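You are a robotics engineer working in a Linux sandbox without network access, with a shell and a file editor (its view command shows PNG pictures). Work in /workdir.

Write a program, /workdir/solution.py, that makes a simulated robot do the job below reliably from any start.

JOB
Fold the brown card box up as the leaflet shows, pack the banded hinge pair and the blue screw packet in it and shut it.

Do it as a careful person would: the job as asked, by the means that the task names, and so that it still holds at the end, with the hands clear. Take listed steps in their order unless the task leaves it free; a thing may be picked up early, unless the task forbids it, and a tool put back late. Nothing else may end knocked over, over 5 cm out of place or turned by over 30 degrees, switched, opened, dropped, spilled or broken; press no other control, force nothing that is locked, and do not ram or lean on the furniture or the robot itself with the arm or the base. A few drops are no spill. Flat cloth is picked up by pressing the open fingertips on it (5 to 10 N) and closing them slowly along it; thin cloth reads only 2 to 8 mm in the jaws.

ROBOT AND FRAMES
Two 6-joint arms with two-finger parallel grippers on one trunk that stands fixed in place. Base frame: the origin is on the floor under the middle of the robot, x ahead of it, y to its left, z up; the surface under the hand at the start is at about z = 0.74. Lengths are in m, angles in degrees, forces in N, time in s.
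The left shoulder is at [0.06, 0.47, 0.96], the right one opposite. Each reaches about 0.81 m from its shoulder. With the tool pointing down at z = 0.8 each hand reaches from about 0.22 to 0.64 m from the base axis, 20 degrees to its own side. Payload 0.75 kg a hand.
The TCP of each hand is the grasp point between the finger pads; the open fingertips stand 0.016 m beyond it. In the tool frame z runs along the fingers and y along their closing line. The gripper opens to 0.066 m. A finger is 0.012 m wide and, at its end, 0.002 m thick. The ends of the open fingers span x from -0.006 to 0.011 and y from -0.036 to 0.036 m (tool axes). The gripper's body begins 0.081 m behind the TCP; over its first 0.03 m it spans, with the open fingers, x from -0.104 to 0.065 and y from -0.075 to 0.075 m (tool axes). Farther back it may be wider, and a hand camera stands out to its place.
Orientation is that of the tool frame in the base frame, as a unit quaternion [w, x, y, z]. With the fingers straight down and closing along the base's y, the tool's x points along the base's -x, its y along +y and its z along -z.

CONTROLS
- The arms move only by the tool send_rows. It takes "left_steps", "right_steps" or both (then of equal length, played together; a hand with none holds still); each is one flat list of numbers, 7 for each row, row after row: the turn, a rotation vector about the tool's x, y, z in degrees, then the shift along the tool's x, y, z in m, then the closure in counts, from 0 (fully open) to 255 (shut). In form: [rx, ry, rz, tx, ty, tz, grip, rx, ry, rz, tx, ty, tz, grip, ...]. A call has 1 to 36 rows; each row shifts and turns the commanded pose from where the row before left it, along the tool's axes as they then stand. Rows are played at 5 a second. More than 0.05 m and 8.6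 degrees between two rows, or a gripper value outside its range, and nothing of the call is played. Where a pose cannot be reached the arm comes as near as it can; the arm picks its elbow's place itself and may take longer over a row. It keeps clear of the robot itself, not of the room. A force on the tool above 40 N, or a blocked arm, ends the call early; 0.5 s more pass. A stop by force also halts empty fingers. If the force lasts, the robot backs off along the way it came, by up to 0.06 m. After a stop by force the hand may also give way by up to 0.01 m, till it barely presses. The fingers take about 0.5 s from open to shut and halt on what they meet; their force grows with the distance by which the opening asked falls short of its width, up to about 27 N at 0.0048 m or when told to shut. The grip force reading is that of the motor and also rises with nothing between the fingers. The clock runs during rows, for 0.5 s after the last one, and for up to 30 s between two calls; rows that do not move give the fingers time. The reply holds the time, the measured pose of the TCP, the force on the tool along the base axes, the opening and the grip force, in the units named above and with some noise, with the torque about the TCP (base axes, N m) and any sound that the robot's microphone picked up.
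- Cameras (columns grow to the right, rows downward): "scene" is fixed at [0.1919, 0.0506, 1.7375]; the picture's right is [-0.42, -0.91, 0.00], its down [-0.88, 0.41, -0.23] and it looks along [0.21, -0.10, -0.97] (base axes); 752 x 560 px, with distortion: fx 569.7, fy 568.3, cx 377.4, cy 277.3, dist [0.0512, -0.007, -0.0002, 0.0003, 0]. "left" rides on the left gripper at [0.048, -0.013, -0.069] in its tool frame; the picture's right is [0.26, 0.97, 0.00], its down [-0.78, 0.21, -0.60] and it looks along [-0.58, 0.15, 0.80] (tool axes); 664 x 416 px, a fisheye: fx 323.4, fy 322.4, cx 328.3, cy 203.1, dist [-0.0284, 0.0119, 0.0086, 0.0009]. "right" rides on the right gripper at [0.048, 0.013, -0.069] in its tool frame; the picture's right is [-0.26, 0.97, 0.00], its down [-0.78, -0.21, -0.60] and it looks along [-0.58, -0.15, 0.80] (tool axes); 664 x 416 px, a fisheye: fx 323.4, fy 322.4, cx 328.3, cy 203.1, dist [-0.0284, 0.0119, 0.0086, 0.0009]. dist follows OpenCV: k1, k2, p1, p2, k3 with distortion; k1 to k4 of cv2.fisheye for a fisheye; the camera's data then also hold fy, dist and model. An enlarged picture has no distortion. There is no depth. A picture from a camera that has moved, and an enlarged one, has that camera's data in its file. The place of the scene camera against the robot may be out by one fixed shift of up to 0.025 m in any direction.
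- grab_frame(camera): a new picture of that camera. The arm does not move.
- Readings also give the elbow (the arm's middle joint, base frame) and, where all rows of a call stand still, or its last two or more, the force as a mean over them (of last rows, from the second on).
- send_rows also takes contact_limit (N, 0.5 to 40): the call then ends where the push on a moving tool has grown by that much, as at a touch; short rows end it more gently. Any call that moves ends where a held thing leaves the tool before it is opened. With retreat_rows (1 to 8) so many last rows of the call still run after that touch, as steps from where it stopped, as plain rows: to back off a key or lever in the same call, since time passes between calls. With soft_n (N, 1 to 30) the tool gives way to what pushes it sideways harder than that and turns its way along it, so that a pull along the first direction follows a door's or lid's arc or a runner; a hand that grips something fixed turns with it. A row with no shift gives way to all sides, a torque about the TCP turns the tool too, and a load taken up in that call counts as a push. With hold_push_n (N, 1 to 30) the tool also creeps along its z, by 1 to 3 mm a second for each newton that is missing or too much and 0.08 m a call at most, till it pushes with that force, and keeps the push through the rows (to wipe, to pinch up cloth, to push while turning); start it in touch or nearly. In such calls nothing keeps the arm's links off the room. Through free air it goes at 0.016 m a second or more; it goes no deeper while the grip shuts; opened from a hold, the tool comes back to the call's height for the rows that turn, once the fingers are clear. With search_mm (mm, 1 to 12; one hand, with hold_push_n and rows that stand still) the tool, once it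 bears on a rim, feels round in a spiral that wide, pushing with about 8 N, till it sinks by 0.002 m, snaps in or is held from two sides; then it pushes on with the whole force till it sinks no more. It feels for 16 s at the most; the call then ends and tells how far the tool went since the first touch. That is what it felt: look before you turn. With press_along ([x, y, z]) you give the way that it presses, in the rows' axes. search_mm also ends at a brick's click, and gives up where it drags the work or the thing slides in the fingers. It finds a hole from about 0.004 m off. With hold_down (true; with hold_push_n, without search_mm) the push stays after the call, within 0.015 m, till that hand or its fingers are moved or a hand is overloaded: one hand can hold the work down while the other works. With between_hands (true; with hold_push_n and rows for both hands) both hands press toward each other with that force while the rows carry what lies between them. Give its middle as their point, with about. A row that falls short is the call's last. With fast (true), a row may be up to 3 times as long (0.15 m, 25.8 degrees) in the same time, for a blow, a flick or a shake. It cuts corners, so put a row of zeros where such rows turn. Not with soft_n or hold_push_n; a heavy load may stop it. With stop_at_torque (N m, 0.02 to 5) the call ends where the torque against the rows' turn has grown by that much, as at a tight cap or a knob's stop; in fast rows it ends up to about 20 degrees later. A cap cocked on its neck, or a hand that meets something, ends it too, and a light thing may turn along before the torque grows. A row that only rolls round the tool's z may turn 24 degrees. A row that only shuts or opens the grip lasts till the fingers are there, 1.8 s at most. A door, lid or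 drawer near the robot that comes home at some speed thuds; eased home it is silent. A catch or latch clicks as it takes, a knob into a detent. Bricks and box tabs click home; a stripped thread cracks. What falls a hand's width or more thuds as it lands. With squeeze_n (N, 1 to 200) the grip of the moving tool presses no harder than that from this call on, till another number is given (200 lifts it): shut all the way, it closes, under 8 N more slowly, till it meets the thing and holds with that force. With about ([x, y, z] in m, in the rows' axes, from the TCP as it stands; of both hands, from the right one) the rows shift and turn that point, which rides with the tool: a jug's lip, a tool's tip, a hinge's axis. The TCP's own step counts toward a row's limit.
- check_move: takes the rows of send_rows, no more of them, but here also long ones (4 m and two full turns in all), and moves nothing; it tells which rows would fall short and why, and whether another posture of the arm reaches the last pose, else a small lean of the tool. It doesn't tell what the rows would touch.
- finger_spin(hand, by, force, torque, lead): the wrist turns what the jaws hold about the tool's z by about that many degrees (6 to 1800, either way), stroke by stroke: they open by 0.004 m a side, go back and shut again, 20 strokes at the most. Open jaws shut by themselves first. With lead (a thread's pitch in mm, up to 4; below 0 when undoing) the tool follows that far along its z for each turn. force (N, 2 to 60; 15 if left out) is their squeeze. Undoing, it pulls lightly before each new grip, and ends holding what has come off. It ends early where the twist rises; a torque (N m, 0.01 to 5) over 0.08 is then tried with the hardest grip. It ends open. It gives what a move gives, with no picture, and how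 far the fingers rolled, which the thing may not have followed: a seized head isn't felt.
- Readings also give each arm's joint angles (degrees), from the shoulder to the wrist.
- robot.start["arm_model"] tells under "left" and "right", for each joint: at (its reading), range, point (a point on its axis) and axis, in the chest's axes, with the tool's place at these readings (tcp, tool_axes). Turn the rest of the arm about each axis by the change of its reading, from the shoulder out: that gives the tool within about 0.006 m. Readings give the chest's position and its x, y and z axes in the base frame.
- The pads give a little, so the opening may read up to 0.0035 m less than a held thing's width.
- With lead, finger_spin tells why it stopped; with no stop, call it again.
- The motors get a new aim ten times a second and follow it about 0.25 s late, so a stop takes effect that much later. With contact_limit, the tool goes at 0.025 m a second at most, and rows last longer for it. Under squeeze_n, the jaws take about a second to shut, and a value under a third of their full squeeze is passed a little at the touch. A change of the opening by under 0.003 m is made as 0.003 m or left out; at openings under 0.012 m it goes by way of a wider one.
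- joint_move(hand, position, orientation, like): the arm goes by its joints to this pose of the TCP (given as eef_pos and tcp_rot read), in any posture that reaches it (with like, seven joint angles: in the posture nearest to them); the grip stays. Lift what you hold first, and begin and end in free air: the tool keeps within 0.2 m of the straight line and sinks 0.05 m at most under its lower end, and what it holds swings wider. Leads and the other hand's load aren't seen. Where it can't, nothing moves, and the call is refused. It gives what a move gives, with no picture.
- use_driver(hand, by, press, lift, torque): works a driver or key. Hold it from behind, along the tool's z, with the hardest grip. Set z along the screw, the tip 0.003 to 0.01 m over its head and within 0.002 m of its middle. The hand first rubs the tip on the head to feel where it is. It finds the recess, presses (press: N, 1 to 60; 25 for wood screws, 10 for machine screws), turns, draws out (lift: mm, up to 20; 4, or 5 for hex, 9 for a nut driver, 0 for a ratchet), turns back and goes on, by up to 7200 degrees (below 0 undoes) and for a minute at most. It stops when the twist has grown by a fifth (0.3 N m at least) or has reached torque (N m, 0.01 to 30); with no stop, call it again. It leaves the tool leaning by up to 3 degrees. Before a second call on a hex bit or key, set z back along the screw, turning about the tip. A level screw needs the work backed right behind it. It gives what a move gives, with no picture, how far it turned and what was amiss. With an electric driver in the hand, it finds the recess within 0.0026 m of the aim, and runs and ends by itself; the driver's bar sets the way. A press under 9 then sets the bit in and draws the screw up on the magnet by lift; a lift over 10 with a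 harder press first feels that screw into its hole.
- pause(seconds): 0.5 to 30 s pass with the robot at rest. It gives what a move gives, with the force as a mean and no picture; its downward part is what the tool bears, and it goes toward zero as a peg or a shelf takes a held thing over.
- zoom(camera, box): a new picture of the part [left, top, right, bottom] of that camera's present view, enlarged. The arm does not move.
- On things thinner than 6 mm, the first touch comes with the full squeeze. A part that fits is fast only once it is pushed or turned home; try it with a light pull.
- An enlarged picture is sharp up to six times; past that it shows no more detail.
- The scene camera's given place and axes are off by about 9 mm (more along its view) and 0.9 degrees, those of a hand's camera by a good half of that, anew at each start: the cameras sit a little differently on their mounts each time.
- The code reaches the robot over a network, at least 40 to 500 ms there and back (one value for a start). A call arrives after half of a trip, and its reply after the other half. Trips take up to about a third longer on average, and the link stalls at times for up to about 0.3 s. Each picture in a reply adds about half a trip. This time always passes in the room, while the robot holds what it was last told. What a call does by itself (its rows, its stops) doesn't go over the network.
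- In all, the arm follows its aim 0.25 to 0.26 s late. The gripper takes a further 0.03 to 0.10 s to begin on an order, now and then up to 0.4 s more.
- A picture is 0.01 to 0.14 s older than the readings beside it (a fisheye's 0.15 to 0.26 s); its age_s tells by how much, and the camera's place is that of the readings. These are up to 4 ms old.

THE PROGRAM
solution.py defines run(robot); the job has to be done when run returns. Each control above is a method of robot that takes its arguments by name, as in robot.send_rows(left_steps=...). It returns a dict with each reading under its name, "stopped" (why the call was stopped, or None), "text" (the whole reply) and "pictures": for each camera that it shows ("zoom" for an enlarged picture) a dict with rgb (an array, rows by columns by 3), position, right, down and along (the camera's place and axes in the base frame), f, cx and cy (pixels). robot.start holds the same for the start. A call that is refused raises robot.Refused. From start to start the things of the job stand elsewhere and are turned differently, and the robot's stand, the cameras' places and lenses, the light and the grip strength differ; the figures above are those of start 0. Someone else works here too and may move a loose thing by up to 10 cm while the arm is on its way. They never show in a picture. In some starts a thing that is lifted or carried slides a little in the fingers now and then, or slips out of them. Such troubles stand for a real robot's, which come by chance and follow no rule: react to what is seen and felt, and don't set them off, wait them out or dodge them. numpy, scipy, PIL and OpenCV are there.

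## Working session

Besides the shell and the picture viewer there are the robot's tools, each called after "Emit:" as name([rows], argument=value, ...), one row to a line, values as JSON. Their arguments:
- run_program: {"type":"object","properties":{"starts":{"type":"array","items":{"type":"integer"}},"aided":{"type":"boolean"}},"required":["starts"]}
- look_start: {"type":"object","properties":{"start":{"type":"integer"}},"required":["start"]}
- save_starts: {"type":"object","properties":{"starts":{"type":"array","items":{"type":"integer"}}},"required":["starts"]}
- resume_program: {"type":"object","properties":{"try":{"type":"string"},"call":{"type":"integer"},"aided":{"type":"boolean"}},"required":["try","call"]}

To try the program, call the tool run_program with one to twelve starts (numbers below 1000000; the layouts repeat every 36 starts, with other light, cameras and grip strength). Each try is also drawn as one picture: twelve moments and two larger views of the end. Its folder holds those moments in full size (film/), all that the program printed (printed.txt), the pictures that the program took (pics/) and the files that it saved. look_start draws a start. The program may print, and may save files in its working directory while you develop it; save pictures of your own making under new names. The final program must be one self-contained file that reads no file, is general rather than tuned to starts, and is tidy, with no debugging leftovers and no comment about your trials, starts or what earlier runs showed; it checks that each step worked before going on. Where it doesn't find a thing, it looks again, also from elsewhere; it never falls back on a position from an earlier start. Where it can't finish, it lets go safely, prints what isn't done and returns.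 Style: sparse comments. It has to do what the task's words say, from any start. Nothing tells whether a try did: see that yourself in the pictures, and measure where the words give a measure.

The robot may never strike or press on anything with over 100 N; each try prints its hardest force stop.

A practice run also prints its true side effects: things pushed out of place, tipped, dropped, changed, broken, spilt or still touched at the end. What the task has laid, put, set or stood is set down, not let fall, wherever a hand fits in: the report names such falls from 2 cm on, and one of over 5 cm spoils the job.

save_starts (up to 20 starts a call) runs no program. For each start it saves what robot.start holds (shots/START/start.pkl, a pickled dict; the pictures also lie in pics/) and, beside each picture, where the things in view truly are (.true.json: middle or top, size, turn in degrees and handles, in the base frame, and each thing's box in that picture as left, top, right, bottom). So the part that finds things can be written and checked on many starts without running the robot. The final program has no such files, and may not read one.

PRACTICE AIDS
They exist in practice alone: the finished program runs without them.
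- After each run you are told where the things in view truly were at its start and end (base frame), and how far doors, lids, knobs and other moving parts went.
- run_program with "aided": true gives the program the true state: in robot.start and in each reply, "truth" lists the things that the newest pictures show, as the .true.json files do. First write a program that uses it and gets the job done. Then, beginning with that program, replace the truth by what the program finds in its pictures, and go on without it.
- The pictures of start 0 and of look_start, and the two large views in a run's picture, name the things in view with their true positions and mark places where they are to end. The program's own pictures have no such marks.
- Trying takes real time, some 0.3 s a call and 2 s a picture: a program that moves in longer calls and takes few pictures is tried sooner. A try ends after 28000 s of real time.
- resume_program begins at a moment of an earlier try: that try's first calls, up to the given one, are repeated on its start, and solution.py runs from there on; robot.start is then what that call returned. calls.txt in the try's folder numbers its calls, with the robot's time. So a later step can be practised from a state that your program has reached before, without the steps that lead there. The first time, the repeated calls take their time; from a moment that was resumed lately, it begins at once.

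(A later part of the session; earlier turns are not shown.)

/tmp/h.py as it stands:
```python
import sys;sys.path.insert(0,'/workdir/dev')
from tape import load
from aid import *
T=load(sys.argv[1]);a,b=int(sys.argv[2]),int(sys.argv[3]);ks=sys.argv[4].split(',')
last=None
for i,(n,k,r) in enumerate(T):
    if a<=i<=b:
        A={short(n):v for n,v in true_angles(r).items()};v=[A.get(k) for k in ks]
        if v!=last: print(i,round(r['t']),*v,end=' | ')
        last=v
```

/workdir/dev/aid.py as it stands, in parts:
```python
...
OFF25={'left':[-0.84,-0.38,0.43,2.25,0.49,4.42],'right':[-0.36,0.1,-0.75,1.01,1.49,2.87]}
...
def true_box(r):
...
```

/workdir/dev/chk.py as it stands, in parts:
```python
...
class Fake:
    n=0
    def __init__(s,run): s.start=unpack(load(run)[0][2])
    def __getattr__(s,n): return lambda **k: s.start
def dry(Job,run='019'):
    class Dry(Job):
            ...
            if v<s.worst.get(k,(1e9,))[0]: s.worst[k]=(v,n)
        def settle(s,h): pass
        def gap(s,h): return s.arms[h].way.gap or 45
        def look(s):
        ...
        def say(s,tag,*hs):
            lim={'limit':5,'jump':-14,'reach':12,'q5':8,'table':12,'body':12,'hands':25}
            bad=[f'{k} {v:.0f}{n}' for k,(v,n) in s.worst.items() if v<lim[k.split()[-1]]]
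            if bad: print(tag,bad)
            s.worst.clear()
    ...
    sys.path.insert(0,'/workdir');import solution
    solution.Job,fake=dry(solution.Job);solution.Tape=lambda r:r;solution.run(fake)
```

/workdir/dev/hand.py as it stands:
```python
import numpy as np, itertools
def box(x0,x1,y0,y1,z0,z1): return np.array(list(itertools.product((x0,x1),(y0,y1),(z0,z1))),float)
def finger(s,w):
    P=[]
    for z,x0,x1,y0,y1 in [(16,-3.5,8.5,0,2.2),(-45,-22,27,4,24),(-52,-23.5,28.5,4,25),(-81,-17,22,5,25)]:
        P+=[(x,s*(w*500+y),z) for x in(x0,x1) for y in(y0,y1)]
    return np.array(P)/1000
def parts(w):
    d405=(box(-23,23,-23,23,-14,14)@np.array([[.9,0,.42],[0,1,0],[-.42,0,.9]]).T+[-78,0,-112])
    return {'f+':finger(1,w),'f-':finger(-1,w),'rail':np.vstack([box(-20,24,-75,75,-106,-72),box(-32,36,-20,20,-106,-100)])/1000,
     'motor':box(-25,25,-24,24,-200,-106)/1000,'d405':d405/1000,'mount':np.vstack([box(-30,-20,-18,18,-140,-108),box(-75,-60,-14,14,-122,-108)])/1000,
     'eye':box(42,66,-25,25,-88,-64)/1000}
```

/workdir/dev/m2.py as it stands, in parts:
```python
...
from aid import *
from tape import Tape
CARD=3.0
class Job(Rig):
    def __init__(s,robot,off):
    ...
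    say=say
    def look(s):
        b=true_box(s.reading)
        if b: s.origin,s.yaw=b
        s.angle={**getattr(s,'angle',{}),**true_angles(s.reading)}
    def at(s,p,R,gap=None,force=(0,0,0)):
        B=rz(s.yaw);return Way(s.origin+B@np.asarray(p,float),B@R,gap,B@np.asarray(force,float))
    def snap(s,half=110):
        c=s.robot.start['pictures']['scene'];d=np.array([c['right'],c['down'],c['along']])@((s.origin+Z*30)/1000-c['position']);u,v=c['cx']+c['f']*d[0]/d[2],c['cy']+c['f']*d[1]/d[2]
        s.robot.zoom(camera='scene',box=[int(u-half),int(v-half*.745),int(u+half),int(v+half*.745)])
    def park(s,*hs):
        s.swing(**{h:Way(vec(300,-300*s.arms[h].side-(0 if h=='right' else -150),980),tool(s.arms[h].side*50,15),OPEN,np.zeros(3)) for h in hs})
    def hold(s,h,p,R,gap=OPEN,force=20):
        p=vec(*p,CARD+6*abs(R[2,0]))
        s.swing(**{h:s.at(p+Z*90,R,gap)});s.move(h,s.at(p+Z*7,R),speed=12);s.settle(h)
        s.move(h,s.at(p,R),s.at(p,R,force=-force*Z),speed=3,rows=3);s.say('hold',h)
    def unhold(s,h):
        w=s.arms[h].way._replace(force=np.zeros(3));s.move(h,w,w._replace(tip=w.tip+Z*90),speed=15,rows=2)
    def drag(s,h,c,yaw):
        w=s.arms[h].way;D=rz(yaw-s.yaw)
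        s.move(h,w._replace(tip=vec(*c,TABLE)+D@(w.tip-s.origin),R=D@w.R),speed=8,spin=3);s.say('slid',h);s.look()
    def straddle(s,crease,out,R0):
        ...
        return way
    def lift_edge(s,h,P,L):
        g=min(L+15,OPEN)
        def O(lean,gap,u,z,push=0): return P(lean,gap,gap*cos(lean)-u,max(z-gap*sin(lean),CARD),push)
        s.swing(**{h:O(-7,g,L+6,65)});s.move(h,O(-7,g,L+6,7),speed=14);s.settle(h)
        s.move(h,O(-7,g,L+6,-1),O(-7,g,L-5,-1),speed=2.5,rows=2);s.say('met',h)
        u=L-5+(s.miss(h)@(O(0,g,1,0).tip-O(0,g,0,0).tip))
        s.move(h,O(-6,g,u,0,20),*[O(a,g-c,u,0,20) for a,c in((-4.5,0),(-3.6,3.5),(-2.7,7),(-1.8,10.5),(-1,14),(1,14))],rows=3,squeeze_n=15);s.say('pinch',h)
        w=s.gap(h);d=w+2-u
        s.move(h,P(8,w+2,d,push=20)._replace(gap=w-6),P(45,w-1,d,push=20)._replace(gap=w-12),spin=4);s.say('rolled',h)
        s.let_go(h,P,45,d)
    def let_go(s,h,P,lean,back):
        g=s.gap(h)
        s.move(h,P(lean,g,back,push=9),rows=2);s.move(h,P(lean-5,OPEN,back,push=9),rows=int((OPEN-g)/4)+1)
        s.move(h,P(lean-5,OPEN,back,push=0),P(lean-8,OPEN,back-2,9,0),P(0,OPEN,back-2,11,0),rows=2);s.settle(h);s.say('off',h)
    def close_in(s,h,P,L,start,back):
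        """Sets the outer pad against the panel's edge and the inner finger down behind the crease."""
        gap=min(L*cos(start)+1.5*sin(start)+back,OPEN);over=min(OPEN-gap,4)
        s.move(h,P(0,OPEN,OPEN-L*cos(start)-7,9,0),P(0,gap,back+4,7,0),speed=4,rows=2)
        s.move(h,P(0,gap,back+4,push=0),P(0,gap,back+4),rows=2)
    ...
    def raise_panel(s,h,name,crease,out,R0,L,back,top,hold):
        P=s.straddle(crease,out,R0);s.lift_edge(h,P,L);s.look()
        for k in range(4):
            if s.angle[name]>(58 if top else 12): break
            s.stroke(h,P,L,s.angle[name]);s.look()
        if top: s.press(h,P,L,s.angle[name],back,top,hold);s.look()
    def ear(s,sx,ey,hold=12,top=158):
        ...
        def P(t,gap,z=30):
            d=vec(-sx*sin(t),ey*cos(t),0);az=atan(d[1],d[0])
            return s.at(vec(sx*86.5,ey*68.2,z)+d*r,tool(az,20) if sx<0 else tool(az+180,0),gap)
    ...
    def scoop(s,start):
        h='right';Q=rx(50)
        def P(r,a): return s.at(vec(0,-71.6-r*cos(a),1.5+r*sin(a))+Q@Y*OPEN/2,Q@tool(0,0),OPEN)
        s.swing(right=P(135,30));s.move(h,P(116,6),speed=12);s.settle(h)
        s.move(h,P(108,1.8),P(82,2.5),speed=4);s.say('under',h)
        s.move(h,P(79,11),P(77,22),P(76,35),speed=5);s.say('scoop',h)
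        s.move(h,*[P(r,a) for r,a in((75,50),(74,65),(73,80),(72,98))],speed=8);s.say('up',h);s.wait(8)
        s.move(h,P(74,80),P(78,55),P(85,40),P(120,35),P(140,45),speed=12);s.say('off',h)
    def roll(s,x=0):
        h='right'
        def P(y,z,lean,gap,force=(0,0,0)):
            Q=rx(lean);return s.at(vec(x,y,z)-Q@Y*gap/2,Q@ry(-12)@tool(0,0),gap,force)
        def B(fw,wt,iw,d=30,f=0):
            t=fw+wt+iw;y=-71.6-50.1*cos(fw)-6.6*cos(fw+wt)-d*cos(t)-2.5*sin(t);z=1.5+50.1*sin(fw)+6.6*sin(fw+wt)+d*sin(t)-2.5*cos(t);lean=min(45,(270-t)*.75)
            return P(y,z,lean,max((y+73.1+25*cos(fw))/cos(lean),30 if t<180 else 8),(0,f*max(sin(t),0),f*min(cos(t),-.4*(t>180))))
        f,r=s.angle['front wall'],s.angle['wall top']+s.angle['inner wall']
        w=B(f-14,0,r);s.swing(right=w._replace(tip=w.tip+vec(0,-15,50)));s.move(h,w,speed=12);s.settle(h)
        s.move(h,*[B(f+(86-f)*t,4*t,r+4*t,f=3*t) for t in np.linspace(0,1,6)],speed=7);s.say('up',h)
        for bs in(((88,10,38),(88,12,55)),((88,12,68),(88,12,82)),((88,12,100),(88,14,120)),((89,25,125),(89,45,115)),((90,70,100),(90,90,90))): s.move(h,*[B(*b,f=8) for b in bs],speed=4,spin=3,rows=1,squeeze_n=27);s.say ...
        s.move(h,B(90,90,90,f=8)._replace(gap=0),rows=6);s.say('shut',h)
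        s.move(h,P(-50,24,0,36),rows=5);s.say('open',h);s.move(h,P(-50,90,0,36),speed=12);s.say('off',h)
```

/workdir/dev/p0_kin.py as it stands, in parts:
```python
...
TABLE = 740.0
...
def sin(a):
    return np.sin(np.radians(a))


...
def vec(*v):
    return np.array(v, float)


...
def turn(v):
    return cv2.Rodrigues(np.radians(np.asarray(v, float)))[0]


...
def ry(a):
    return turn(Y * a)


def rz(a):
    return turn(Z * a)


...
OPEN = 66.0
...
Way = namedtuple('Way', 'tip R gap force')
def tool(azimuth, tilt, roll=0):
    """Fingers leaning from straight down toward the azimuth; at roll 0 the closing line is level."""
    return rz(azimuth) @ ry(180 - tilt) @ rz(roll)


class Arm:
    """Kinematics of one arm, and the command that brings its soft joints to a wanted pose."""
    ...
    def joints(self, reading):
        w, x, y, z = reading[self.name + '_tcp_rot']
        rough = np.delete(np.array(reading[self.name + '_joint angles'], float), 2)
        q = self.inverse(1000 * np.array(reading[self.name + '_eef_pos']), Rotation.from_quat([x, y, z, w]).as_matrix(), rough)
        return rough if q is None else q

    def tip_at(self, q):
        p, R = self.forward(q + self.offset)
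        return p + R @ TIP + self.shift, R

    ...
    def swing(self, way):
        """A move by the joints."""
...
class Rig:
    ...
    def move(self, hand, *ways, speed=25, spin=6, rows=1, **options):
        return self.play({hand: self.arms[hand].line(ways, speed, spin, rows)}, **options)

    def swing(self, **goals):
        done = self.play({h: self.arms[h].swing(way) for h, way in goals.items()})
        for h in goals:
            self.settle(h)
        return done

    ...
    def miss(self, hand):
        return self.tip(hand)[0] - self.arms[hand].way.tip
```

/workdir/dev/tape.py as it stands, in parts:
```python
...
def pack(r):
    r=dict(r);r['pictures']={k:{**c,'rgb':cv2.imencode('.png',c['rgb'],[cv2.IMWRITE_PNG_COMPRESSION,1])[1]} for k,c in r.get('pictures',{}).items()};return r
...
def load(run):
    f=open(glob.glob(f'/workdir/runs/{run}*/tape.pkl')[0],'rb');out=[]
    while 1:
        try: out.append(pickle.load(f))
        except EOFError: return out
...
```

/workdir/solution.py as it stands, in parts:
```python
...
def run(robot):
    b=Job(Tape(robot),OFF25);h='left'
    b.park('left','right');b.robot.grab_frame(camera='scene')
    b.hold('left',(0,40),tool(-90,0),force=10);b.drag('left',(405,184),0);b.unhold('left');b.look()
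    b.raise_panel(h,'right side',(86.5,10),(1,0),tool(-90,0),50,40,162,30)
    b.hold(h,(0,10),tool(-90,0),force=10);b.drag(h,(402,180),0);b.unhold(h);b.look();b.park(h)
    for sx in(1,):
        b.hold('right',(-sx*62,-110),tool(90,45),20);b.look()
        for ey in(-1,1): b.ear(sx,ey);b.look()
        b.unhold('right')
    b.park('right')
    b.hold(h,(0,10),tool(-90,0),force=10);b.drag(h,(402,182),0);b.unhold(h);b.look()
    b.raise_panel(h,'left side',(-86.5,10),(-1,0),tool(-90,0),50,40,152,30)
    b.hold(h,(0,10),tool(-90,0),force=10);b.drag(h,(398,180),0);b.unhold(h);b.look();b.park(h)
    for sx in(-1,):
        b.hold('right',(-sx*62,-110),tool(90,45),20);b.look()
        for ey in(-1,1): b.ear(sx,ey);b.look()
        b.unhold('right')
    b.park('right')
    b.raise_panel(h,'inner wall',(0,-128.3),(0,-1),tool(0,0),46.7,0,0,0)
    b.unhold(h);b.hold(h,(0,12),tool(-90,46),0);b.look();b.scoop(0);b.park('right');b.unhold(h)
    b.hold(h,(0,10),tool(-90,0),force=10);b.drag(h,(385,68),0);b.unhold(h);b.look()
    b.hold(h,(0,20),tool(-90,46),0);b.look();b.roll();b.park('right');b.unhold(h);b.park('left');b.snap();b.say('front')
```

Emit:
resume_program(try="028_start25", call=70, aided=true)

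```text
start 25: the program ran to its end; ended at 585 s after 110 calls; force stops 0; side effects: none; picture: runs/029_start25/film.png
truly, at the start (base frame, m): brown card box middle [0.354, 0.162, 0.741], turned 1.0 degrees; banded hinge pair middle [0.326, -0.119, 0.749], turned -51.0 degrees; brown card box inside top [0.354, 0.164, 0.743], turned 1.0 degrees; blue screw packet middle [0.49, -0.056, 0.751], turned 145.0 degrees; steel rod middle [0.337, -0.268, 0.809], turned -90.0 degrees; brown card box back wall middle [0.352, 0.259, 0.741], turned to -0.0 degrees (shut 90.0, open 0.0); brown card box inner wall middle [0.358, 0.009, 0.741], turned to -0.0 degrees (shut 90.0, open 0.0); brown card box right back ear middle [0.463, 0.261, 0.741], turned to 0.0 degrees (shut 90.0, open 0.0); brown card box right side middle [0.466, 0.164, 0.741], turned to -0.0 degrees (shut 90.0, open 0.0); brown card box wall top middle [0.357, 0.037, 0.741], turned to -0.0 degrees (shut 90.0, open 0.0); lugged wing middle [0.405, -0.304, 0.805], turned 90.0 degrees; brown card box front wall middle [0.356, 0.065, 0.741], turned to -0.0 degrees (shut 90.0, open 0.0); brown card box lid middle [0.35, 0.35, 0.741], turned to -0.0 degrees (shut 90.0, open 0.0); brass finial middle [0.274, -0.268, 0.769], turned -90.0 degrees; brown card box right lid wing middle [0.451, 0.355, 0.741], turned to 0.0 degrees (shut 90.0, open 0.0); brown card box left front ear middle [0.245, 0.062, 0.741], turned to -0.0 degrees (shut 90.0, open 0.0)
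truly, at the end (base frame, m): brown card box middle [0.389, 0.078, 0.741], turned -2.0 degrees; banded hinge pair middle [0.326, -0.119, 0.749], turned -51.0 degrees; brown card box inside top [0.389, 0.08, 0.743], turned -2.0 degrees; blue screw packet middle [0.49, -0.056, 0.751], turned 146.0 degrees; steel rod middle [0.337, -0.268, 0.809], turned -90.0 degrees; black coil spring middle [0.337, -0.328, 0.791], turned -90.0 degrees; lugged wing middle [0.405, -0.304, 0.805], turned 90.0 degrees; brass finial middle [0.274, -0.268, 0.769], turned -90.0 degrees; brass tension collar middle [0.274, -0.328, 0.755], turned -90.0 degrees; parts board middle [0.339, -0.298, 0.765], turned -90.0 degrees; brown card box lid flap middle [0.399, 0.353, 0.742], turned to 0.0 degrees (shut 90.0, open 0.0); twin barrel middle [0.274, -0.52, 0.78], turned -90.0 degrees; brown card box left lid wing middle [0.295, 0.273, 0.742], turned to 0.5 degrees (shut 90.0, open 0.0); brown card box lid middle [0.396, 0.266, 0.742], turned to -0.1 degrees (shut 90.0, open 0.0); brown card box wall top middle [0.385, -0.025, 0.784], turned to 26.1 degrees (shut 90.0, open 0.0); brown card box inner wall middle [0.386, -0.004, 0.8], turned to 72.0 degrees (shut 90.0, open 0.0)
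truly, parts that move: brown card box back wall turns from 90 (shut) to 0 (open) degrees: -0 at the start, -0.2 to 0.2 on the way, 0.1 at the end; brown card box inner wall turns from 90 (shut) to 0 (open) degrees: -0 at the start, -0 to 126.2 on the way, 72 at the end; brown card box right back ear turns from 90 (shut) to 0 (open) degrees: 0 at the start, -16.1 to 156.7 on the way, 92.7 at the end; brown card box right side turns from 90 (shut) to 0 (open) degrees: -0 at the start, -0 to 88.8 on the way, 87.6 at the end; brown card box wall top turns from 90 (shut) to 0 (open) degrees: -0 at the start, -4.9 to 56.4 on the way, 26.1 at the end; brown card box front wall turns from 90 (shut) to 0 (open) degrees: -0 at the start, -2.8 to 92.1 on the way, 52 at the end; brown card box lid turns from 90 (shut) to 0 (open) degrees: -0 at the start, -0.1 to -0 on the way, -0.1 at the end; brown card box right lid wing turns from 90 (shut) to 0 (open) degrees: 0 at the start, 0 to 0.1 on the way, 0.1 at the end
6 rolled |l e[-3,2,-2] F[-4,2,19] w44/0  @400,177,2.7
79 off |l e[0,0,0] F[3,-4,-3] w66/0  @404,176,2.4
82 rolled |l e[-1,1,0] F[-3,0,16] w52/0  @403,177,2.4
85 off |l e[0,0,0] F[4,-3,-4] w66/0  @405,176,2.7
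88 rolled |l e[-1,2,0] F[-5,2,16] w53/0  @404,177,2.4
91 off |l e[0,0,0] F[3,-4,-2] w66/0  @407,176,2.5
94 rolled |l e[-2,1,0] F[-3,2,15] w53/0  @405,177,2.4
97 off |l e[0,0,0] F[3,-5,-2] w66/0  @407,177,2.7
100 rolled |l e[-1,0,0] F[-3,1,17] w54/0  @406,178,2.4
103 off |l e[0,0,0] F[2,-3,-2] w66/0  @407,177,2.4
106 pressed |l e[-3,0,1] F[0,0,23] w22/0  @405,177,2.4
108 off |l e[0,-2,1] F[0,1,-2] w64/0  @409,177,2.7
111 hold |l e[0,0,1] F[1,-2,16] w64/0  @410,177,2.7
112 slid |l e[3,1,1] F[6,-1,14] w64/1  @402,180,2.0
117 hold |r e[-1,-1,0] F[9,9,17] w20/0  @401,180,1.8
121 ear in |l e[-1,-1,-2] F[-2,3,1] w5/0  @400,179,1.6
123 ear back |l e[-3,0,-3] F[3,-4,-2] w5/0  @400,179,1.6
125 ear off |l e[-2,0,-3] F[0,1,-3] w20/0  @400,179,1.4
129 ear in |l e[0,0,-1] F[-3,2,2] w5/0  @400,179,1.6
131 ear back |l e[1,-1,0] F[-2,3,2] w5/0  @400,179,1.6
133 ear off |l e[0,-1,-2] F[-1,0,-3] w20/0  @400,179,1.6
138 met |l e[1,0,2] F[4,-7,-2] w62/0  @399,186,1.3
139 pinch |l e[1,5,1] F[6,-6,23] w50/8 iw3 @399,189,1.3
140 rolled |l e[-2,5,1] F[-1,-2,18] w45/16 iw42 rfe99 wt5 @399,194,0.4
143 off |l e[0,0,0] F[-4,6,2] w66/0 iw17 rfe94 @404,191,1.0
148 hold |l e[-1,1,0] F[3,-1,21] w0/26  @404,191,1.1
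151 under |r e[0,0,-1] F[-2,-3,1] w66/0  @404,191,1.1
152 scoop |r e[1,-3,-6] F[0,-3,-3] w66/1 fw17 iw30 wt8 @404,191,1.1
153 up |r e[2,-2,0] F[-4,-8,2] w66/0 fw87 iw26 wt6 @404,192,1.1
155 off |r e[0,-1,0] F[0,0,-2] w66/0 fw50 iw19 @404,192,1.1
160 hold |l e[0,0,1] F[2,-2,16] w66/0  @405,191,1.1
161 slid |l e[6,8,1] F[-1,8,12] w66/1 fw45 @391,79,-2.0
165 hold |l e[0,-2,0] F[3,-2,22] w0/12  @389,78,-2.0
168 up |r e[-2,1,0] F[-2,-4,1] w30/0 fw86 @389,78,-2.0
169 roll (88, 12, 55) |r e[-4,1,1] F[-2,-4,6] w40/2 fw92 iw40 rfe108 wt13 @389,78,-2.0
170 roll (88, 12, 82) |r e[-4,-1,-1] F[3,2,6] w44/2 fw88 iw80 rfe94 wt18 @389,78,-2.0
171 roll (88, 14, 120) |r e[-3,2,1] F[1,4,4] w33/3 iw119 rfe89 wt15 @389,78,-2.0
172 roll (89, 45, 115) |r e[-1,4,7] F[-2,-4,8] w21/6 fw90 iw126 rs86 wt21 @389,78,-2.0
173 roll (90, 90, 90) |r e[-1,4,9] F[-3,-4,9] w13/15 wt41 @389,78,-2.0
174 shut |r e[-1,2,7] F[0,0,8] w8/24 iw123 wt56 @389,78,-2.0
175 open |r e[-4,1,0] F[0,2,-2] w36/1 iw115 rs88 wt43 @389,78,-2.0
176 off |r e[-4,3,4] F[0,1,-3] w36/0 fw52 iw72 wt26 @389,78,-2.0
180 front  @389,78,-2.0
```

```bash
cd /workdir; head -5 runs/029_start25/printed.txt; python /tmp/h.py 029 70 85 ls; python - <<'E'
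import sys;sys.path.insert(0,'/workdir/dev')
from tape import load
from aid import *
T=load('029');a=Arm('left',T[0][2]);a.offset=np.array(OFF25['left'])
for i in list(range(9,13))+[67,68,69]+list(range(72,78))+[81,82]+list(range(136,141)):
    r=T[i][2];q=a.joints(r);p,R=a.tip_at(q);w=r['left_grip_width']*1000;o,yaw=true_box(r)
    print(i,*[(rz(-yaw)@(p+s*R[:,1]*w/2-o)).round(1) for s in(1,-1)],round(w,1),r['left_gripper_force'],r['left_wrist_force'],r['left_moment'],q.round(0))
E
```

```text
REPLAY DIFFERS at call 8
70 slid |l e[-4,-4,1] F[-4,-4,17] w65/0  @399,175,2.5
74 met |l e[-9,-2,2] F[-15,7,17] w66/0  @399,176,2.5
75 pinch |l e[1,2,1] F[5,-2,25] w54/7 ls4 @398,177,2.6
76 rolled |l e[-3,2,-2] F[-4,2,19] w44/0  @400,177,2.7
70 238 0.3 | 75 252 3.9 | 76 255 2.7 | 77 256 3.1 | 78 258 3.4 | 79 261 3.7 | 81 266 -0.1 | 82 270 3.8 | 84 272 3.9 | 9 [141.9  10.9   4. ] [79.3 11.2 10.5] 62.9 0.2 [1.6, -1.2, 0.9] [0.05, 0.08, -0.02] [ 32.  54.  61.   1.  70. -64.]
10 [141.9  11.2   1.1] [79.3 11.1  7.5] 62.9 0.0 [4.1, -2.7, 18.7] [0.05, -0.61, 0.04] [ 32.  54.  61.   1.  69. -64.]
11 [133.4  11.9   7.8] [82.8 12.2  3.6] 50.8 5.5 [4.7, -1.5, 21.7] [0.06, 0.76, -0.05] [ 34.  47.  76.  -6.  53. -58.]
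12 [116.8  10.8  37.9] [83.8 11.1  5.3] 46.4 9.9 [3.9, -0.1, 19.4] [-0.12, 0.28, 0.01] [ 46.  38. 108. -93.  30.  33.]
67 [33.4  8.9 95.3] [-32.4   9.4  94.7] 65.9 0.1 [2.8, -2.1, -1.5] [0.05, 0.08, 0.02] [ 41.  26.  95.  -3.  58. -51.]
68 [31.9 12.   7.8] [-34.   12.2   8.1] 65.9 0.1 [1.8, -1.0, 1.4] [0.04, 0.07, -0.05] [ 41.  36.  97.  -2.  47. -52.]
69 [32.6 10.9  4.1] [-33.3  10.9   3.7] 65.9 0.1 [4.4, -4.2, 17.7] [0.1, 0.67, 0.03] [ 41.  36.  97.  -2.  45. -52.]
72 [-77.2  10.   70.6] [-142.7    9.9   62.6] 65.9 0.1 [3.7, -3.2, -2.0] [0.09, 0.05, -0.01] [ 56.  17. 118. -11.  42. -30.]
73 [-76.8  10.7  17.7] [-142.2   10.8    9.3] 65.9 0.0 [0.4, -1.6, 2.3] [0.05, 0.07, 0.0] [ 56.  25. 119. -14.  33. -27.]
74 [-75.2   7.6   8.2] [-140.7    8.8    0.9] 65.9 0.5 [-14.8, 7.0, 17.3] [0.04, 0.83, -0.18] [ 56.  26. 118. -12.  32. -30.]
75 [-85.6  11.    3.7] [-139.3   11.6    4.2] 53.7 7.2 [4.8, -1.8, 24.9] [0.28, -0.8, -0.18] [ 52.  27. 116.  -1.  36. -42.]
76 [-91.3  11.8   3.9] [-122.2   12.1   34.5] 43.5 0.2 [-4.3, 1.9, 19.1] [0.0, -0.2, 0.08] [ 37.  48.  86.  24.  84. -67.]
77 [-91.1  11.1   3.8] [-119.8   11.    32.8] 40.8 0.2 [-9.5, 4.6, 14.4] [0.06, 0.0, 0.1] [ 37.  49.  85.  24.  85. -67.]
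81 [-68.9   8.7   3.8] [-131.5    9.     3.4] 62.6 0.1 [4.9, -6.9, 21.9] [0.1, 0.51, -0.02] [ 51.  29. 114.  -2.  37. -42.]
82 [-71.2   9.5   4.4] [-110.5    9.7   39. ] 52.4 0.1 [-3.1, -0.4, 15.8] [0.02, -0.2, 0.01] [ 37.  47.  84.  22.  84. -67.]
136 [  -0.6 -120.5   72.7] [  -0.8 -181.8   65.1] 61.8 0.1 [-5.5, 7.9, -0.1] [-0.11, -0.08, -0.01] [54. 59. 40. -6. 87. 51.]
137 [  -1.  -121.3   14.4] [  -1.3 -182.6    6.9] 61.8 0.0 [1.9, -1.7, 0.8] [0.1, 0.07, 0.01] [54. 63. 42. -6. 80. 51.]
138 [   1.9 -116.2    8.8] [   2.4 -177.6    1.5] 61.8 0.4 [4.2, -7.3, -1.9] [0.02, 0.05, 0.03] [54. 61. 48. -6. 76. 51.]
139 [   1.6 -127.2    4. ] [   2.1 -177.4    4.6] 50.2 8.5 [5.5, -6.4, 23.3] [0.7, 0.23, 0.04] [52. 55. 59. -2. 64. 48.]
140 [   1.1 -129.8    5.3] [   1.5 -161.8   36.6] 44.8 16.1 [-0.7, -1.6, 18.2] [0.27, 0.1, -0.01] [ 40.  42.  99.  76.  32. -31.]
```

```bash
cd /workdir; python - <<'E'
s=open('dev/m2.py').read()
a=s.index("    def lift_edge(");b=s.index("    def let_go(")
s=s[:a]+"""    def lift_edge(s,h,P,L):
        g=min(L+15,OPEN);d=10;out=P(0,g,0).tip-P(0,g,1).tip;axis=np.cross(out,Z)
        def level(lean,gap=g,z=0,push=21,pull=0):
            w=P(lean,gap,d,max(CARD,-gap*sin(lean))+z+.8,push);return w._replace(force=w.force-pull*out)
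        lean=-4
        s.swing(**{h:level(lean,z=65,push=0)});s.move(h,level(lean,z=7,push=0),speed=14);s.settle(h)
        s.move(h,level(lean,push=0),level(lean),speed=3,rows=3)
        for k in range(12):
            m=-axis@s.reading[h+'_moment'];print(' level',round(lean,1),round(m,2),end='')
            if m>.1 and k: break
            lean+=-2 if m>.1 else .6
            s.move(h,level(lean))
        s.move(h,level(lean,g-6,pull=4)._replace(gap=g-14),rows=5,squeeze_n=13);s.say('pinch',h)
        w=s.gap(h)
        s.move(h,level(8,w+2,pull=6)._replace(gap=w-6),speed=2,spin=2);s.say('lifted',h)
        s.move(h,level(42,w-2,pull=6)._replace(gap=w-12),spin=4);s.say('rolled',h)
        s.let_go(h,P,42,d)
"""+s[b:]
s=s.replace("""        s.move(h,P(-50,24,0,36),rows=5)""","""        s.unhold('left');s.park('left');w=s.arms[h].way;top=s.at((x,-73.1,50),np.eye(3)).tip
        for a in(-7,-14,-21):
            Q=turn(rz(s.yaw)@X*a);s.move(h,Way(top+Q@(w.tip-top),Q@w.R,0,w.force),spin=2.5,squeeze_n=200);s.say(f'rock {a}',h)
        s.move(h,w,spin=4);s.say('back',h)
        s.move(h,P(-50,24,0,36),rows=5)""")
s=s.replace("    def look(s):\n","    def look(s):\n")
open('dev/m2.py','w').write(s)
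s=open('solution.py').read()
s=s.replace("b.roll();b.park('right');b.unhold(h);b.park('left');b.snap()","b.roll();b.park('right');b.snap()")
s=s.replace("    b.raise_panel(h,'left side',(-86.5,10),(-1,0),tool(-90,0),50,40,152,30)\n","    b.raise_panel(h,'left side',(-86.5,10),(-1,0),tool(-90,0),50,40,152,30)\n    if b.angle['left side']<60: return\n")
open('solution.py','w').write(s)
s=open('dev/m2.py').read()
s=s.replace("        for k in range(4):\n            if s.angle[name]>","        for k in range(4):\n            if s.angle[name]<6: return\n            if s.angle[name]>")
open('dev/m2.py','w').write(s)
E
python dev/chk.py | grep -v level; echo "029 70" > dev/resume.txt
```

```text
off ['l jump -18']
off ['l jump -16']
ear in ['hands 22eye/rail']
ear back ['l jump -17']
shut ['hands 23d405/rail']
rock -7 ['hands 19f-/rail']
rock -14 ['r limit 4']
rock -21 ['r limit -9', 'r reach 1']
back ['r limit -0', 'r jump -16', 'r reach 10']
```

```bash
cd /workdir; python - <<'E'
s=open('dev/m2.py').read()
s=s.replace("""        s.move(h,w._replace(tip=vec(*c,TABLE)+D@(w.tip-s.origin),R=D@w.R),speed=8,spin=3);s.say('slid',h);s.look()""",
"""        w=w._replace(tip=vec(*c,TABLE)+D@(w.tip-s.origin),R=D@w.R);s.move(h,w,speed=8,spin=3)
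        s.move(h,w._replace(tip=w.tip-s.miss(h)*[1,1,0]),speed=4);s.say('slid',h);s.look()
    def place(s,c,yaw=0):
        h='left';s.hold(h,(0,10),tool(-90,0),force=10);s.drag(h,c,yaw);s.unhold(h);s.look()""")
s=s.replace("for a in(-7,-14,-21)","for a in(-6,-12,-17)").replace("Q@ry(-12)@tool(0,0)","Q@ry(-18)@tool(0,0)")
open('dev/m2.py','w').write(s)
s=open('dev/tape.py').read()
s+='''
class Count:
    """No replay: only records, numbering the calls on from the resumed one."""
    def __init__(s,robot):
        s.robot=robot;s.start=robot.start;s.Refused=robot.Refused;s.stage,s.n=None,0;s.out=open('tape.pkl','wb')
        if robot.start['t']>0: s.stage,n=open('/workdir/dev/resume.txt').read().split();s.n=int(n)
        for i in range(s.n+1): pickle.dump(('start',{},pack(s.start) if i==s.n else {**s.start,'pictures':{}}),s.out)
    def __getattr__(s,name):
        def call(**k):
            r=getattr(s.robot,name)(**k);s.n+=1;pickle.dump((name,k,pack(r)),s.out);s.out.flush();return r
        return call
'''
open('dev/tape.py','w').write(s)
s=open('dev/m2.py').read()
s=s.replace("from tape import Tape","from tape import Tape,Count")
s=s.replace("c=s.robot.start['pictures']['scene'];","c=SCENE;").replace("CARD=3.0","CARD=3.0\nimport json;SCENE=json.load(open('/workdir/start0/pics/000_scene.json'))")
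s=s.replace("((s.origin+Z*30)/1000-c['position'])","((s.origin+Z*30)/1000-np.array(c['position']))")
open('dev/m2.py','w').write(s)
open('solution.py','w').write('''import sys;sys.path.insert(0,'/workdir/dev')
from m2 import *
def run(robot):
    c=Count(robot);b=Job(c,OFF25);h='left';on=[c.stage is None]
    def go(n):
        on[0]|=n==c.stage
        if on[0]: print('##',n,c.n)
        return on[0]
    if go('start'): b.park('left','right');b.robot.grab_frame(camera='scene');b.place((400,180))
    if go('far'): b.raise_panel(h,'right side',(86.5,10),(1,0),tool(-90,0),50,40,152,30);b.place((402,180))
    if go('near'):
        b.raise_panel(h,'left side',(-86.5,10),(-1,0),tool(-90,0),50,40,152,30)
        if b.angle['left side']<60: return
        b.place((398,180));b.park(h)
    for sx in(1,-1):
      if go(f'ears{sx}') and b.angle[('left' if sx<0 else 'right')+' front ear']<60:
        b.hold('right',(-sx*62,-110),tool(90,45),20);b.look()
        for ey in(-1,1): b.ear(sx,ey);b.look()
        b.unhold('right')
    if go('iw'): b.park('right');b.raise_panel(h,'inner wall',(0,-128.3),(0,-1),tool(0,0),46.7,0,0,0);b.unhold(h)
    if go('scoop'): b.hold(h,(0,12),tool(-90,46),0);b.look();b.scoop(0);b.park('right');b.unhold(h);b.place((385,60))
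    if go('roll'): b.hold(h,(0,20),tool(-90,46),0);b.look();b.roll();b.park('right');b.snap();b.say('front')
''')
s=open('dev/chk.py').read()
s=s.replace("solution.Tape=lambda r:r","solution.Count=lambda r:r").replace("    n=0\n    def __init__(s,run)","    n=0;stage=None\n    def __init__(s,run)")
open('dev/chk.py','w').write(s)
E
cat start0/pics/000_scene.json | head -c 600; python dev/chk.py | grep -v level; echo "near 71" > dev/resume.txt
```

```text
{"position": [0.1919, 0.0506, 1.7375], "right": [-0.4177, -0.9086, 0.0], "down": [-0.8837, 0.4063, -0.2323], "along": [0.211, -0.097, -0.9727], "f": 569.7, "cx": 377.4, "cy": 277.3, "fy": 568.3, "dist": [0.0512, -0.007, -0.0002, 0.0003, 0], "model": "radial", "age_s": 0.027}## start 0
## far 0
off ['l jump -18']
off ['l jump -16']
## near 0Traceback (most recent call last):
  File "/workdir/dev/chk.py", line 61, in <module>
    solution.Job,fake=dry(solution.Job);solution.Count=lambda r:r;solution.run(fake)
                                                                  ~~~~~~~~~~~~^^^^^^
  File "/workdir/solution.py", line 16, in run
    if go(f'ears{sx}') and b.angle[('left' if sx<0 else 'right')+' front ear']<60:
                           ~~~~~~~^^^^^^^^^^^^^^^^^^^^^^^^^^^^^^^^^^^^^^^^^^^^
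KeyError: 'right front ear'
```

```bash
cd /workdir; sed -i "s/b.angle\[('left' if sx<0 else 'right')+' front ear'\]<60/not(sx>0 and c.stage=='near')/" solution.py; python dev/chk.py | grep -v level
```

```text
## start 0
## far 0
off ['l jump -18']
off ['l jump -16']
## near 0
ear in ['hands 22eye/rail']
## ears-1 0
ear in ['l jump -19']
ear back ['l jump -17']
## iw 0Traceback (most recent call last):
  File "/workdir/dev/chk.py", line 61, in <module>
    solution.Job,fake=dry(solution.Job);solution.Count=lambda r:r;solution.run(fake)
                                                                  ~~~~~~~~~~~~^^^^^^
  File "/workdir/solution.py", line 21, in run
    if go('scoop'): b.hold(h,(0,12),tool(-90,46),0);b.look();b.scoop(0);b.park('right');b.unhold(h);b.place((385,60))
                                                                                                    ~~~~~~~^^^^^^^^^^
  File "/workdir/dev/m2.py", line 35, in place
    h='left';s.hold(h,(0,10),tool(-90,0),force=10);s.drag(h,c,yaw);s.unhold(h);s.look()
                                                   ~~~~~~^^^^^^^^^
  File "/workdir/dev/chk.py", line 45, in drag
    def drag(s,h,c,yaw): Job.drag(s,h,c,yaw);s.origin,s.yaw=vec(*c,TABLE),yaw
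                         ~~~~~~~~^^^^^^^^^^^
  File "/workdir/dev/m2.py", line 33, in drag
    s.move(h,w._replace(tip=w.tip-s.miss(h)*[1,1,0]),speed=4);s.say('slid',h);s.look()
    ~~~~~~^^^^^^^^^^^^^^^^^^^^^^^^^^^^^^^^^^^^^^^^^^^^^^^^^^^
  File "/workdir/dev/p0_kin.py", line 242, in move
    return self.play({hand: self.arms[hand].line(ways, speed, spin, rows)}, **options)
           ~~~~~~~~~^^^^^^^^^^^^^^^^^^^^^^^^^^^^^^^^^^^^^^^^^^^^^^^^^^^^^^^^^^^^^^^^^^
  File "/workdir/dev/chk.py", line 29, in play
    a=s.arms[h];q0=a.q;a.row(p[min(i,len(p)-1)]);w=a.way
                       ~~~~~^^^^^^^^^^^^^^^^^^^^
  File "/workdir/dev/p0_kin.py", line 166, in row
    raise Failed(f'the {self.name} hand cannot reach its work')
p0_kin.Failed: the left hand cannot reach its work
```

Emit:
resume_program(try="029_start25", call=71, aided=true)

```text
start 25: the program ran to its end; ended at 591 s after 116 calls; force stops 2, the hardest at 46 N; side effects: sp board0 was pushed out of place; sp rod0 is still touched; picture: runs/030_start25/film.png
truly, at the start (base frame, m): brown card box middle [0.354, 0.162, 0.741], turned 1.0 degrees; banded hinge pair middle [0.326, -0.119, 0.749], turned -51.0 degrees; brown card box inside top [0.354, 0.164, 0.743], turned 1.0 degrees; blue screw packet middle [0.49, -0.056, 0.751], turned 145.0 degrees; steel rod middle [0.337, -0.268, 0.809], turned -90.0 degrees; brown card box back wall middle [0.352, 0.259, 0.741], turned to -0.0 degrees (shut 90.0, open 0.0); brown card box inner wall middle [0.358, 0.009, 0.741], turned to -0.0 degrees (shut 90.0, open 0.0); brown card box right back ear middle [0.463, 0.261, 0.741], turned to 0.0 degrees (shut 90.0, open 0.0); brown card box right side middle [0.466, 0.164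, 0.741], turned to -0.0 degrees (shut 90.0, open 0.0); brown card box wall top middle [0.357, 0.037, 0.741], turned to -0.0 degrees (shut 90.0, open 0.0); lugged wing middle [0.405, -0.304, 0.805], turned 90.0 degrees; brown card box front wall middle [0.356, 0.065, 0.741], turned to -0.0 degrees (shut 90.0, open 0.0); brown card box lid middle [0.35, 0.35, 0.741], turned to -0.0 degrees (shut 90.0, open 0.0); brass finial middle [0.274, -0.268, 0.769], turned -90.0 degrees; brown card box right lid wing middle [0.451, 0.355, 0.741], turned to 0.0 degrees (shut 90.0, open 0.0); brown card box left front ear middle [0.245, 0.062, 0.741], turned to -0.0 degrees (shut 90.0, open 0.0)
truly, at the end (base frame, m): brown card box middle [0.388, 0.066, 0.742], turned -1.0 degrees; banded hinge pair middle [0.303, -0.141, 0.749], turned -32.0 degrees; brown card box inside top [0.388, 0.068, 0.743], turned -1.0 degrees; blue screw packet middle [0.502, -0.116, 0.751], turned -152.0 degrees; steel rod middle [0.304, -0.321, 0.809], turned -84.0 degrees; lugged wing middle [0.379, -0.341, 0.805], turned 103.0 degrees; black coil spring middle [0.317, -0.378, 0.791], turned -78.0 degrees; parts board middle [0.313, -0.349, 0.765], turned -78.0 degrees; brass finial middle [0.243, -0.332, 0.769], turned -78.0 degrees; brass tension collar middle [0.255, -0.391, 0.755], turned -78.0 degrees; twin barrel middle [0.274, -0.52, 0.78], turned -90.0 degrees; brown card box lid flap middle [0.391, 0.342, 0.742], turned to 0.0 degrees (shut 90.0, open 0.0); brown card box inner wall middle [0.387, -0.087, 0.742], turned to 0.2 degrees (shut 90.0, open 0.0); brown card box wall top middle [0.387, -0.059, 0.742], turned to 0.3 degrees (shut 90.0, open 0.0); brown card box left lid wing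 middle [0.289, 0.259, 0.742], turned to 0.0 degrees (shut 90.0, open 0.0); brown card box lid middle [0.39, 0.255, 0.742], turned to -0.0 degrees (shut 90.0, open 0.0)
truly, parts that move: brown card box back wall turns from 90 (shut) to 0 (open) degrees: -0 at the start, -0.1 to 0.2 on the way, 0 at the end; brown card box inner wall turns from 90 (shut) to 0 (open) degrees: -0 at the start, -0.3 to 5.7 on the way, 0.2 at the end; brown card box right back ear turns from 90 (shut) to 0 (open) degrees: 0 at the start, 0 to 93.7 on the way, 92.7 at the end; brown card box right side turns from 90 (shut) to 0 (open) degrees: -0 at the start, -0 to 83.7 on the way, 83.3 at the end; brown card box wall top turns from 90 (shut) to 0 (open) degrees: -0 at the start, -0 to 6.1 on the way, 0.3 at the end; brown card box front wall turns from 90 (shut) to 0 (open) degrees: -0 at the start, -0.2 to 0.3 on the way, 0 at the end; brown card box lid turns from 90 (shut) to 0 (open) degrees: -0 at the start, -0.1 to 0.1 on the way, -0 at the end; brown card box right lid wing turns from 90 (shut) to 0 (open) degrees: 0 at the start, 0 to 0.1 on the way, 0.1 at the end
7
105 off |l e[1,0,-1] F[-1,1,-3] w66/0 ls87 @443,181,4.7
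108 hold |l e[1,0,1] F[2,-1,18] w65/0  @443,181,4.7
110 slid |l e[5,3,1] F[6,0,14] w65/0  @404,181,1.6
## ears1 112
## ears-1 112
115 hold |r e[-3,-1,0] F[6,7,19] w21/1  @400,179,1.6
119 ear in |l e[0,-2,0] F[-2,4,1] w5/2 lfe150 ls84 @400,178,1.5
121 ear back |l e[-1,0,-2] F[3,-4,-3] w4/0 lfe97 ls86 @399,178,1.4
123 ear off |l e[0,-1,-3] F[0,1,-2] w20/0 lfe89 @399,178,1.4
127 ear in |l e[0,1,0] F[-3,3,2] w4/26 lbe150 ls83 @400,178,0.9
129 ear back |l e[-1,0,0] F[-2,3,1] w5/0 lbe94 @401,179,0.6
131 ear off |l e[-3,0,-2] F[0,2,-2] w20/0 lbe90 @401,179,0.6
## iw 132
 level -4 -0.77 level -3.4 -0.54 level -2.8 -0.39 level -2.2 0.53140 pinch |l e[-3,1,0] F[6,-12,21] w59/13  @400,182,0.4
141 lifted |l e[-5,7,-1] F[-1,-4,22] w59/13 iw6 wt6 @399,185,0.4
142 rolled |l e[-6,7,-3] F[0,-4,18] w48/0  @400,189,-0.4
145 off |l e[0,0,0] F[-6,6,0] w66/0  @402,188,0.1
## scoop 146
150 hold |l e[0,1,0] F[2,-1,20] w0/20  @402,188,0.0
153 under |r e[1,-1,0] F[-3,-3,2] w66/0  @402,188,0.0
154 scoop |r e[0,0,1] F[0,0,-2] w66/0  @402,188,0.0
155 up |r e[0,-1,0] F[-4,-5,2] w66/0  @402,188,0.0
157 off |r e[0,0,1] F[0,0,-2] w66/0  @402,188,0.0
162 hold |l e[0,1,0] F[1,-1,20] w65/0  @402,188,0.0
164 slid |l e[8,11,1] F[4,6,14] w65/0  @390,68,-0.7
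## roll 165
168 hold |l e[-1,1,0] F[3,-2,20] w0/22  @388,67,-0.6
171 up |r e[0,2,2] F[0,-2,3] w30/0  @388,67,-0.6 row 5 (right hand): the force on the tool passed its limit at 40 N (the readings are from after the stop); the
172 roll (88, 12, 55) |r e[-5,-3,-8] F[0,1,1] w39/0  @388,67,-0.6
173 roll (88, 12, 82) |r e[-6,-8,-14] F[1,2,1] w43/0  @388,67,-0.6
174 roll (88, 14, 120) |r e[-5,-6,-10] F[0,-1,2] w32/0  @388,67,-0.6
175 roll (89, 45, 115) |r e[-6,-3,-7] F[-1,-1,2] w32/0  @388,67,-0.6 right hand out of reach, approached as far as the arm can: row 1 (row 1: the arm can't take that pose from thi
176 roll (90, 90, 90) |r e[-2,-7,-7] F[-1,-2,0] w10/0  @388,67,-0.6
177 shut |r e[-4,-7,-10] F[-1,-2,1] w0/26  @388,67,-0.6
180 rock -6 |r e[-1,-7,-8] F[-3,-4,1] w0/26  @388,67,-0.6
181 rock -12 |r e[-2,-5,-9] F[-2,-4,1] w0/26  @388,67,-0.6
182 rock -17 |r e[-2,-4,-10] F[-2,-4,1] w0/26  @388,67,-0.6
183 back |r e[-2,-11,-3] F[0,2,0] w0/26  @388,66,-0.4
184 open |r e[-1,-16,0] F[2,3,-3] w36/0  @388,66,-0.4
185 off |r e[0,-46,2] F[2,3,-2] w36/0  @388,66,-0.4
187 front  @388,66,-1.0 row 19 (right hand): the force on the tool passed its limit at 46 N (the readings are from after the stop); th
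```

```bash
cd /workdir; head -18 runs/030_start25/printed.txt | cut -c1-200; grep -n "^17[15]\|^187" runs/030_start25/printed.txt | cut -c1-300; python - <<'E'
import sys;sys.path.insert(0,'/workdir/dev')
from tape import load
T=load('030')
for i in (170,171,175):
    print(i,T[i][2]['text'][:700].split('\nleft_')[0]);print(T[i][2]['right_joint angles'],T[i][2]['right_eef_pos'])
E
```

```text
## near 71
 level -4 -0.87 level -3.4 -0.43 level -2.8 0.1777 pinch |l e[-3,2,0] F[-5,-2,16] w62/12 rbe94 rfe94 rs84 @398,177,2.4
78 lifted |l e[0,3,0] F[-6,2,17] w61/13 ls13 @398,177,2.4
79 rolled |l e[1,2,-3] F[-8,2,17] w49/0  @404,176,2.7
82 off |l e[0,0,0] F[3,-3,-4] w66/0  @406,176,2.8
85 rolled |l e[-3,1,0] F[-6,2,16] w52/4 ls64 @413,178,3.3
88 off |l e[0,0,0] F[3,-3,-2] w66/0 ls31 @418,177,3.6
91 rolled |l e[0,2,-1] F[-2,0,16] w42/0 ls94 @423,179,4.0
94 off |l e[0,0,0] F[4,-3,-2] w66/0 ls49 @426,178,4.2
97 rolled |l e[-3,1,1] F[-4,1,20] w24/0 ls118 @429,180,4.2
100 off |l e[0,0,0] F[3,-4,-2] w66/0 ls63 @434,180,4.5
103 pressed |l e[-2,-1,3] F[2,0,22] w24/8 lbe-14 lfe-14 ls144 @438,181,4.7
105 off |l e[1,0,-1] F[-1,1,-3] w66/0 ls87 @443,181,4.7
108 hold |l e[1,0,1] F[2,-1,18] w65/0  @443,181,4.7
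110 slid |l e[5,3,1] F[6,0,14] w65/0  @404,181,1.6
## ears1 112
## ears-1 112
115 hold |r e[-3,-1,0] F[6,7,19] w21/1  @400,179,1.6
40:171 up |r e[0,2,2] F[0,-2,3] w30/0  @388,67,-0.6 row 5 (right hand): the force on the tool passed its limit at 40 N (the readings are from after the stop); the
44:175 roll (89, 45, 115) |r e[-6,-3,-7] F[-1,-1,2] w32/0  @388,67,-0.6 right hand out of reach, approached as far as the arm can: row 1 (row 1: the arm can't take that pose from thi
53:187 front  @388,66,-1.0 row 19 (right hand): the force on the tool passed its limit at 46 N (the readings are from after the stop); th
170 t: 553.8
[40.1, 36.0, 0.0, 120.3, 142.2, 29.6, -93.2] [0.3931, -0.1102, 0.7655]
171 t: 559.8
[50.0, 30.4, 0.0, 108.5, 114.0, 10.8, -56.7] [0.3815, -0.0334, 0.8252]
175 t: 566.7
[53.9, 39.5, 0.0, 100.7, 83.4, 3.6, -25.7] [0.3775, -0.0143, 0.769]
```

```bash
cd /workdir; python - <<'E'
s=open('dev/m2.py').read()
s=s.replace("push=21,pull=0","push=24,pull=0").replace("rows=5,squeeze_n=13)","rows=5,squeeze_n=9)")
s=s.replace("""        s.move(h,level(8,w+2,pull=6)._replace(gap=w-6),speed=2,spin=2);s.say('lifted',h)
        s.move(h,level(42,w-2,pull=6)._replace(gap=w-12),spin=4);s.say('rolled',h)
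        s.let_go(h,P,42,d)""","""        s.move(h,level(8,w+1,pull=5)._replace(gap=w-9),level(36,w-1,pull=5)._replace(gap=L-8),spin=4);s.say('rolled',h)
        s.let_go(h,P,36,d)""")
s=s.replace("Q@ry(-18)@tool(0,0)","Q@tool(0,0)").replace("def roll(s,x=0)","def roll(s,x=-20)")
s=s.replace("s.move(h,w._replace(tip=w.tip-s.miss(h)*[1,1,0]),speed=4)","s.move(h,w._replace(tip=w.tip-np.clip(s.miss(h),-12,12)*[1.5,1.5,0]),speed=4)")
open('dev/m2.py','w').write(s)
s=open('solution.py').read()
s=s.replace("b.place((385,60))","b.place((365,48))").replace("    if go('scoop')","    if b.angle.get('inner wall',9)<6: return\n    if go('scoop')")
open('solution.py','w').write(s)
s=open('dev/chk.py').read()
s=s.replace("        def settle(s,h): pass","        def settle(s,h): pass\n        def miss(s,h): return np.zeros(3)")
open('dev/chk.py','w').write(s)
E
python dev/chk.py | grep -v level;echo "iw 132" > dev/resume.txt
```

```text
## start 0
## far 0
off ['l jump -16']
## near 0
ear in ['hands 22eye/rail']
## ears-1 0
ear in ['l jump -19']
ear back ['l jump -17']
## iw 0
## roll 0
shut ['hands 23d405/rail']
rock -6 ['hands 19f+/rail']
```

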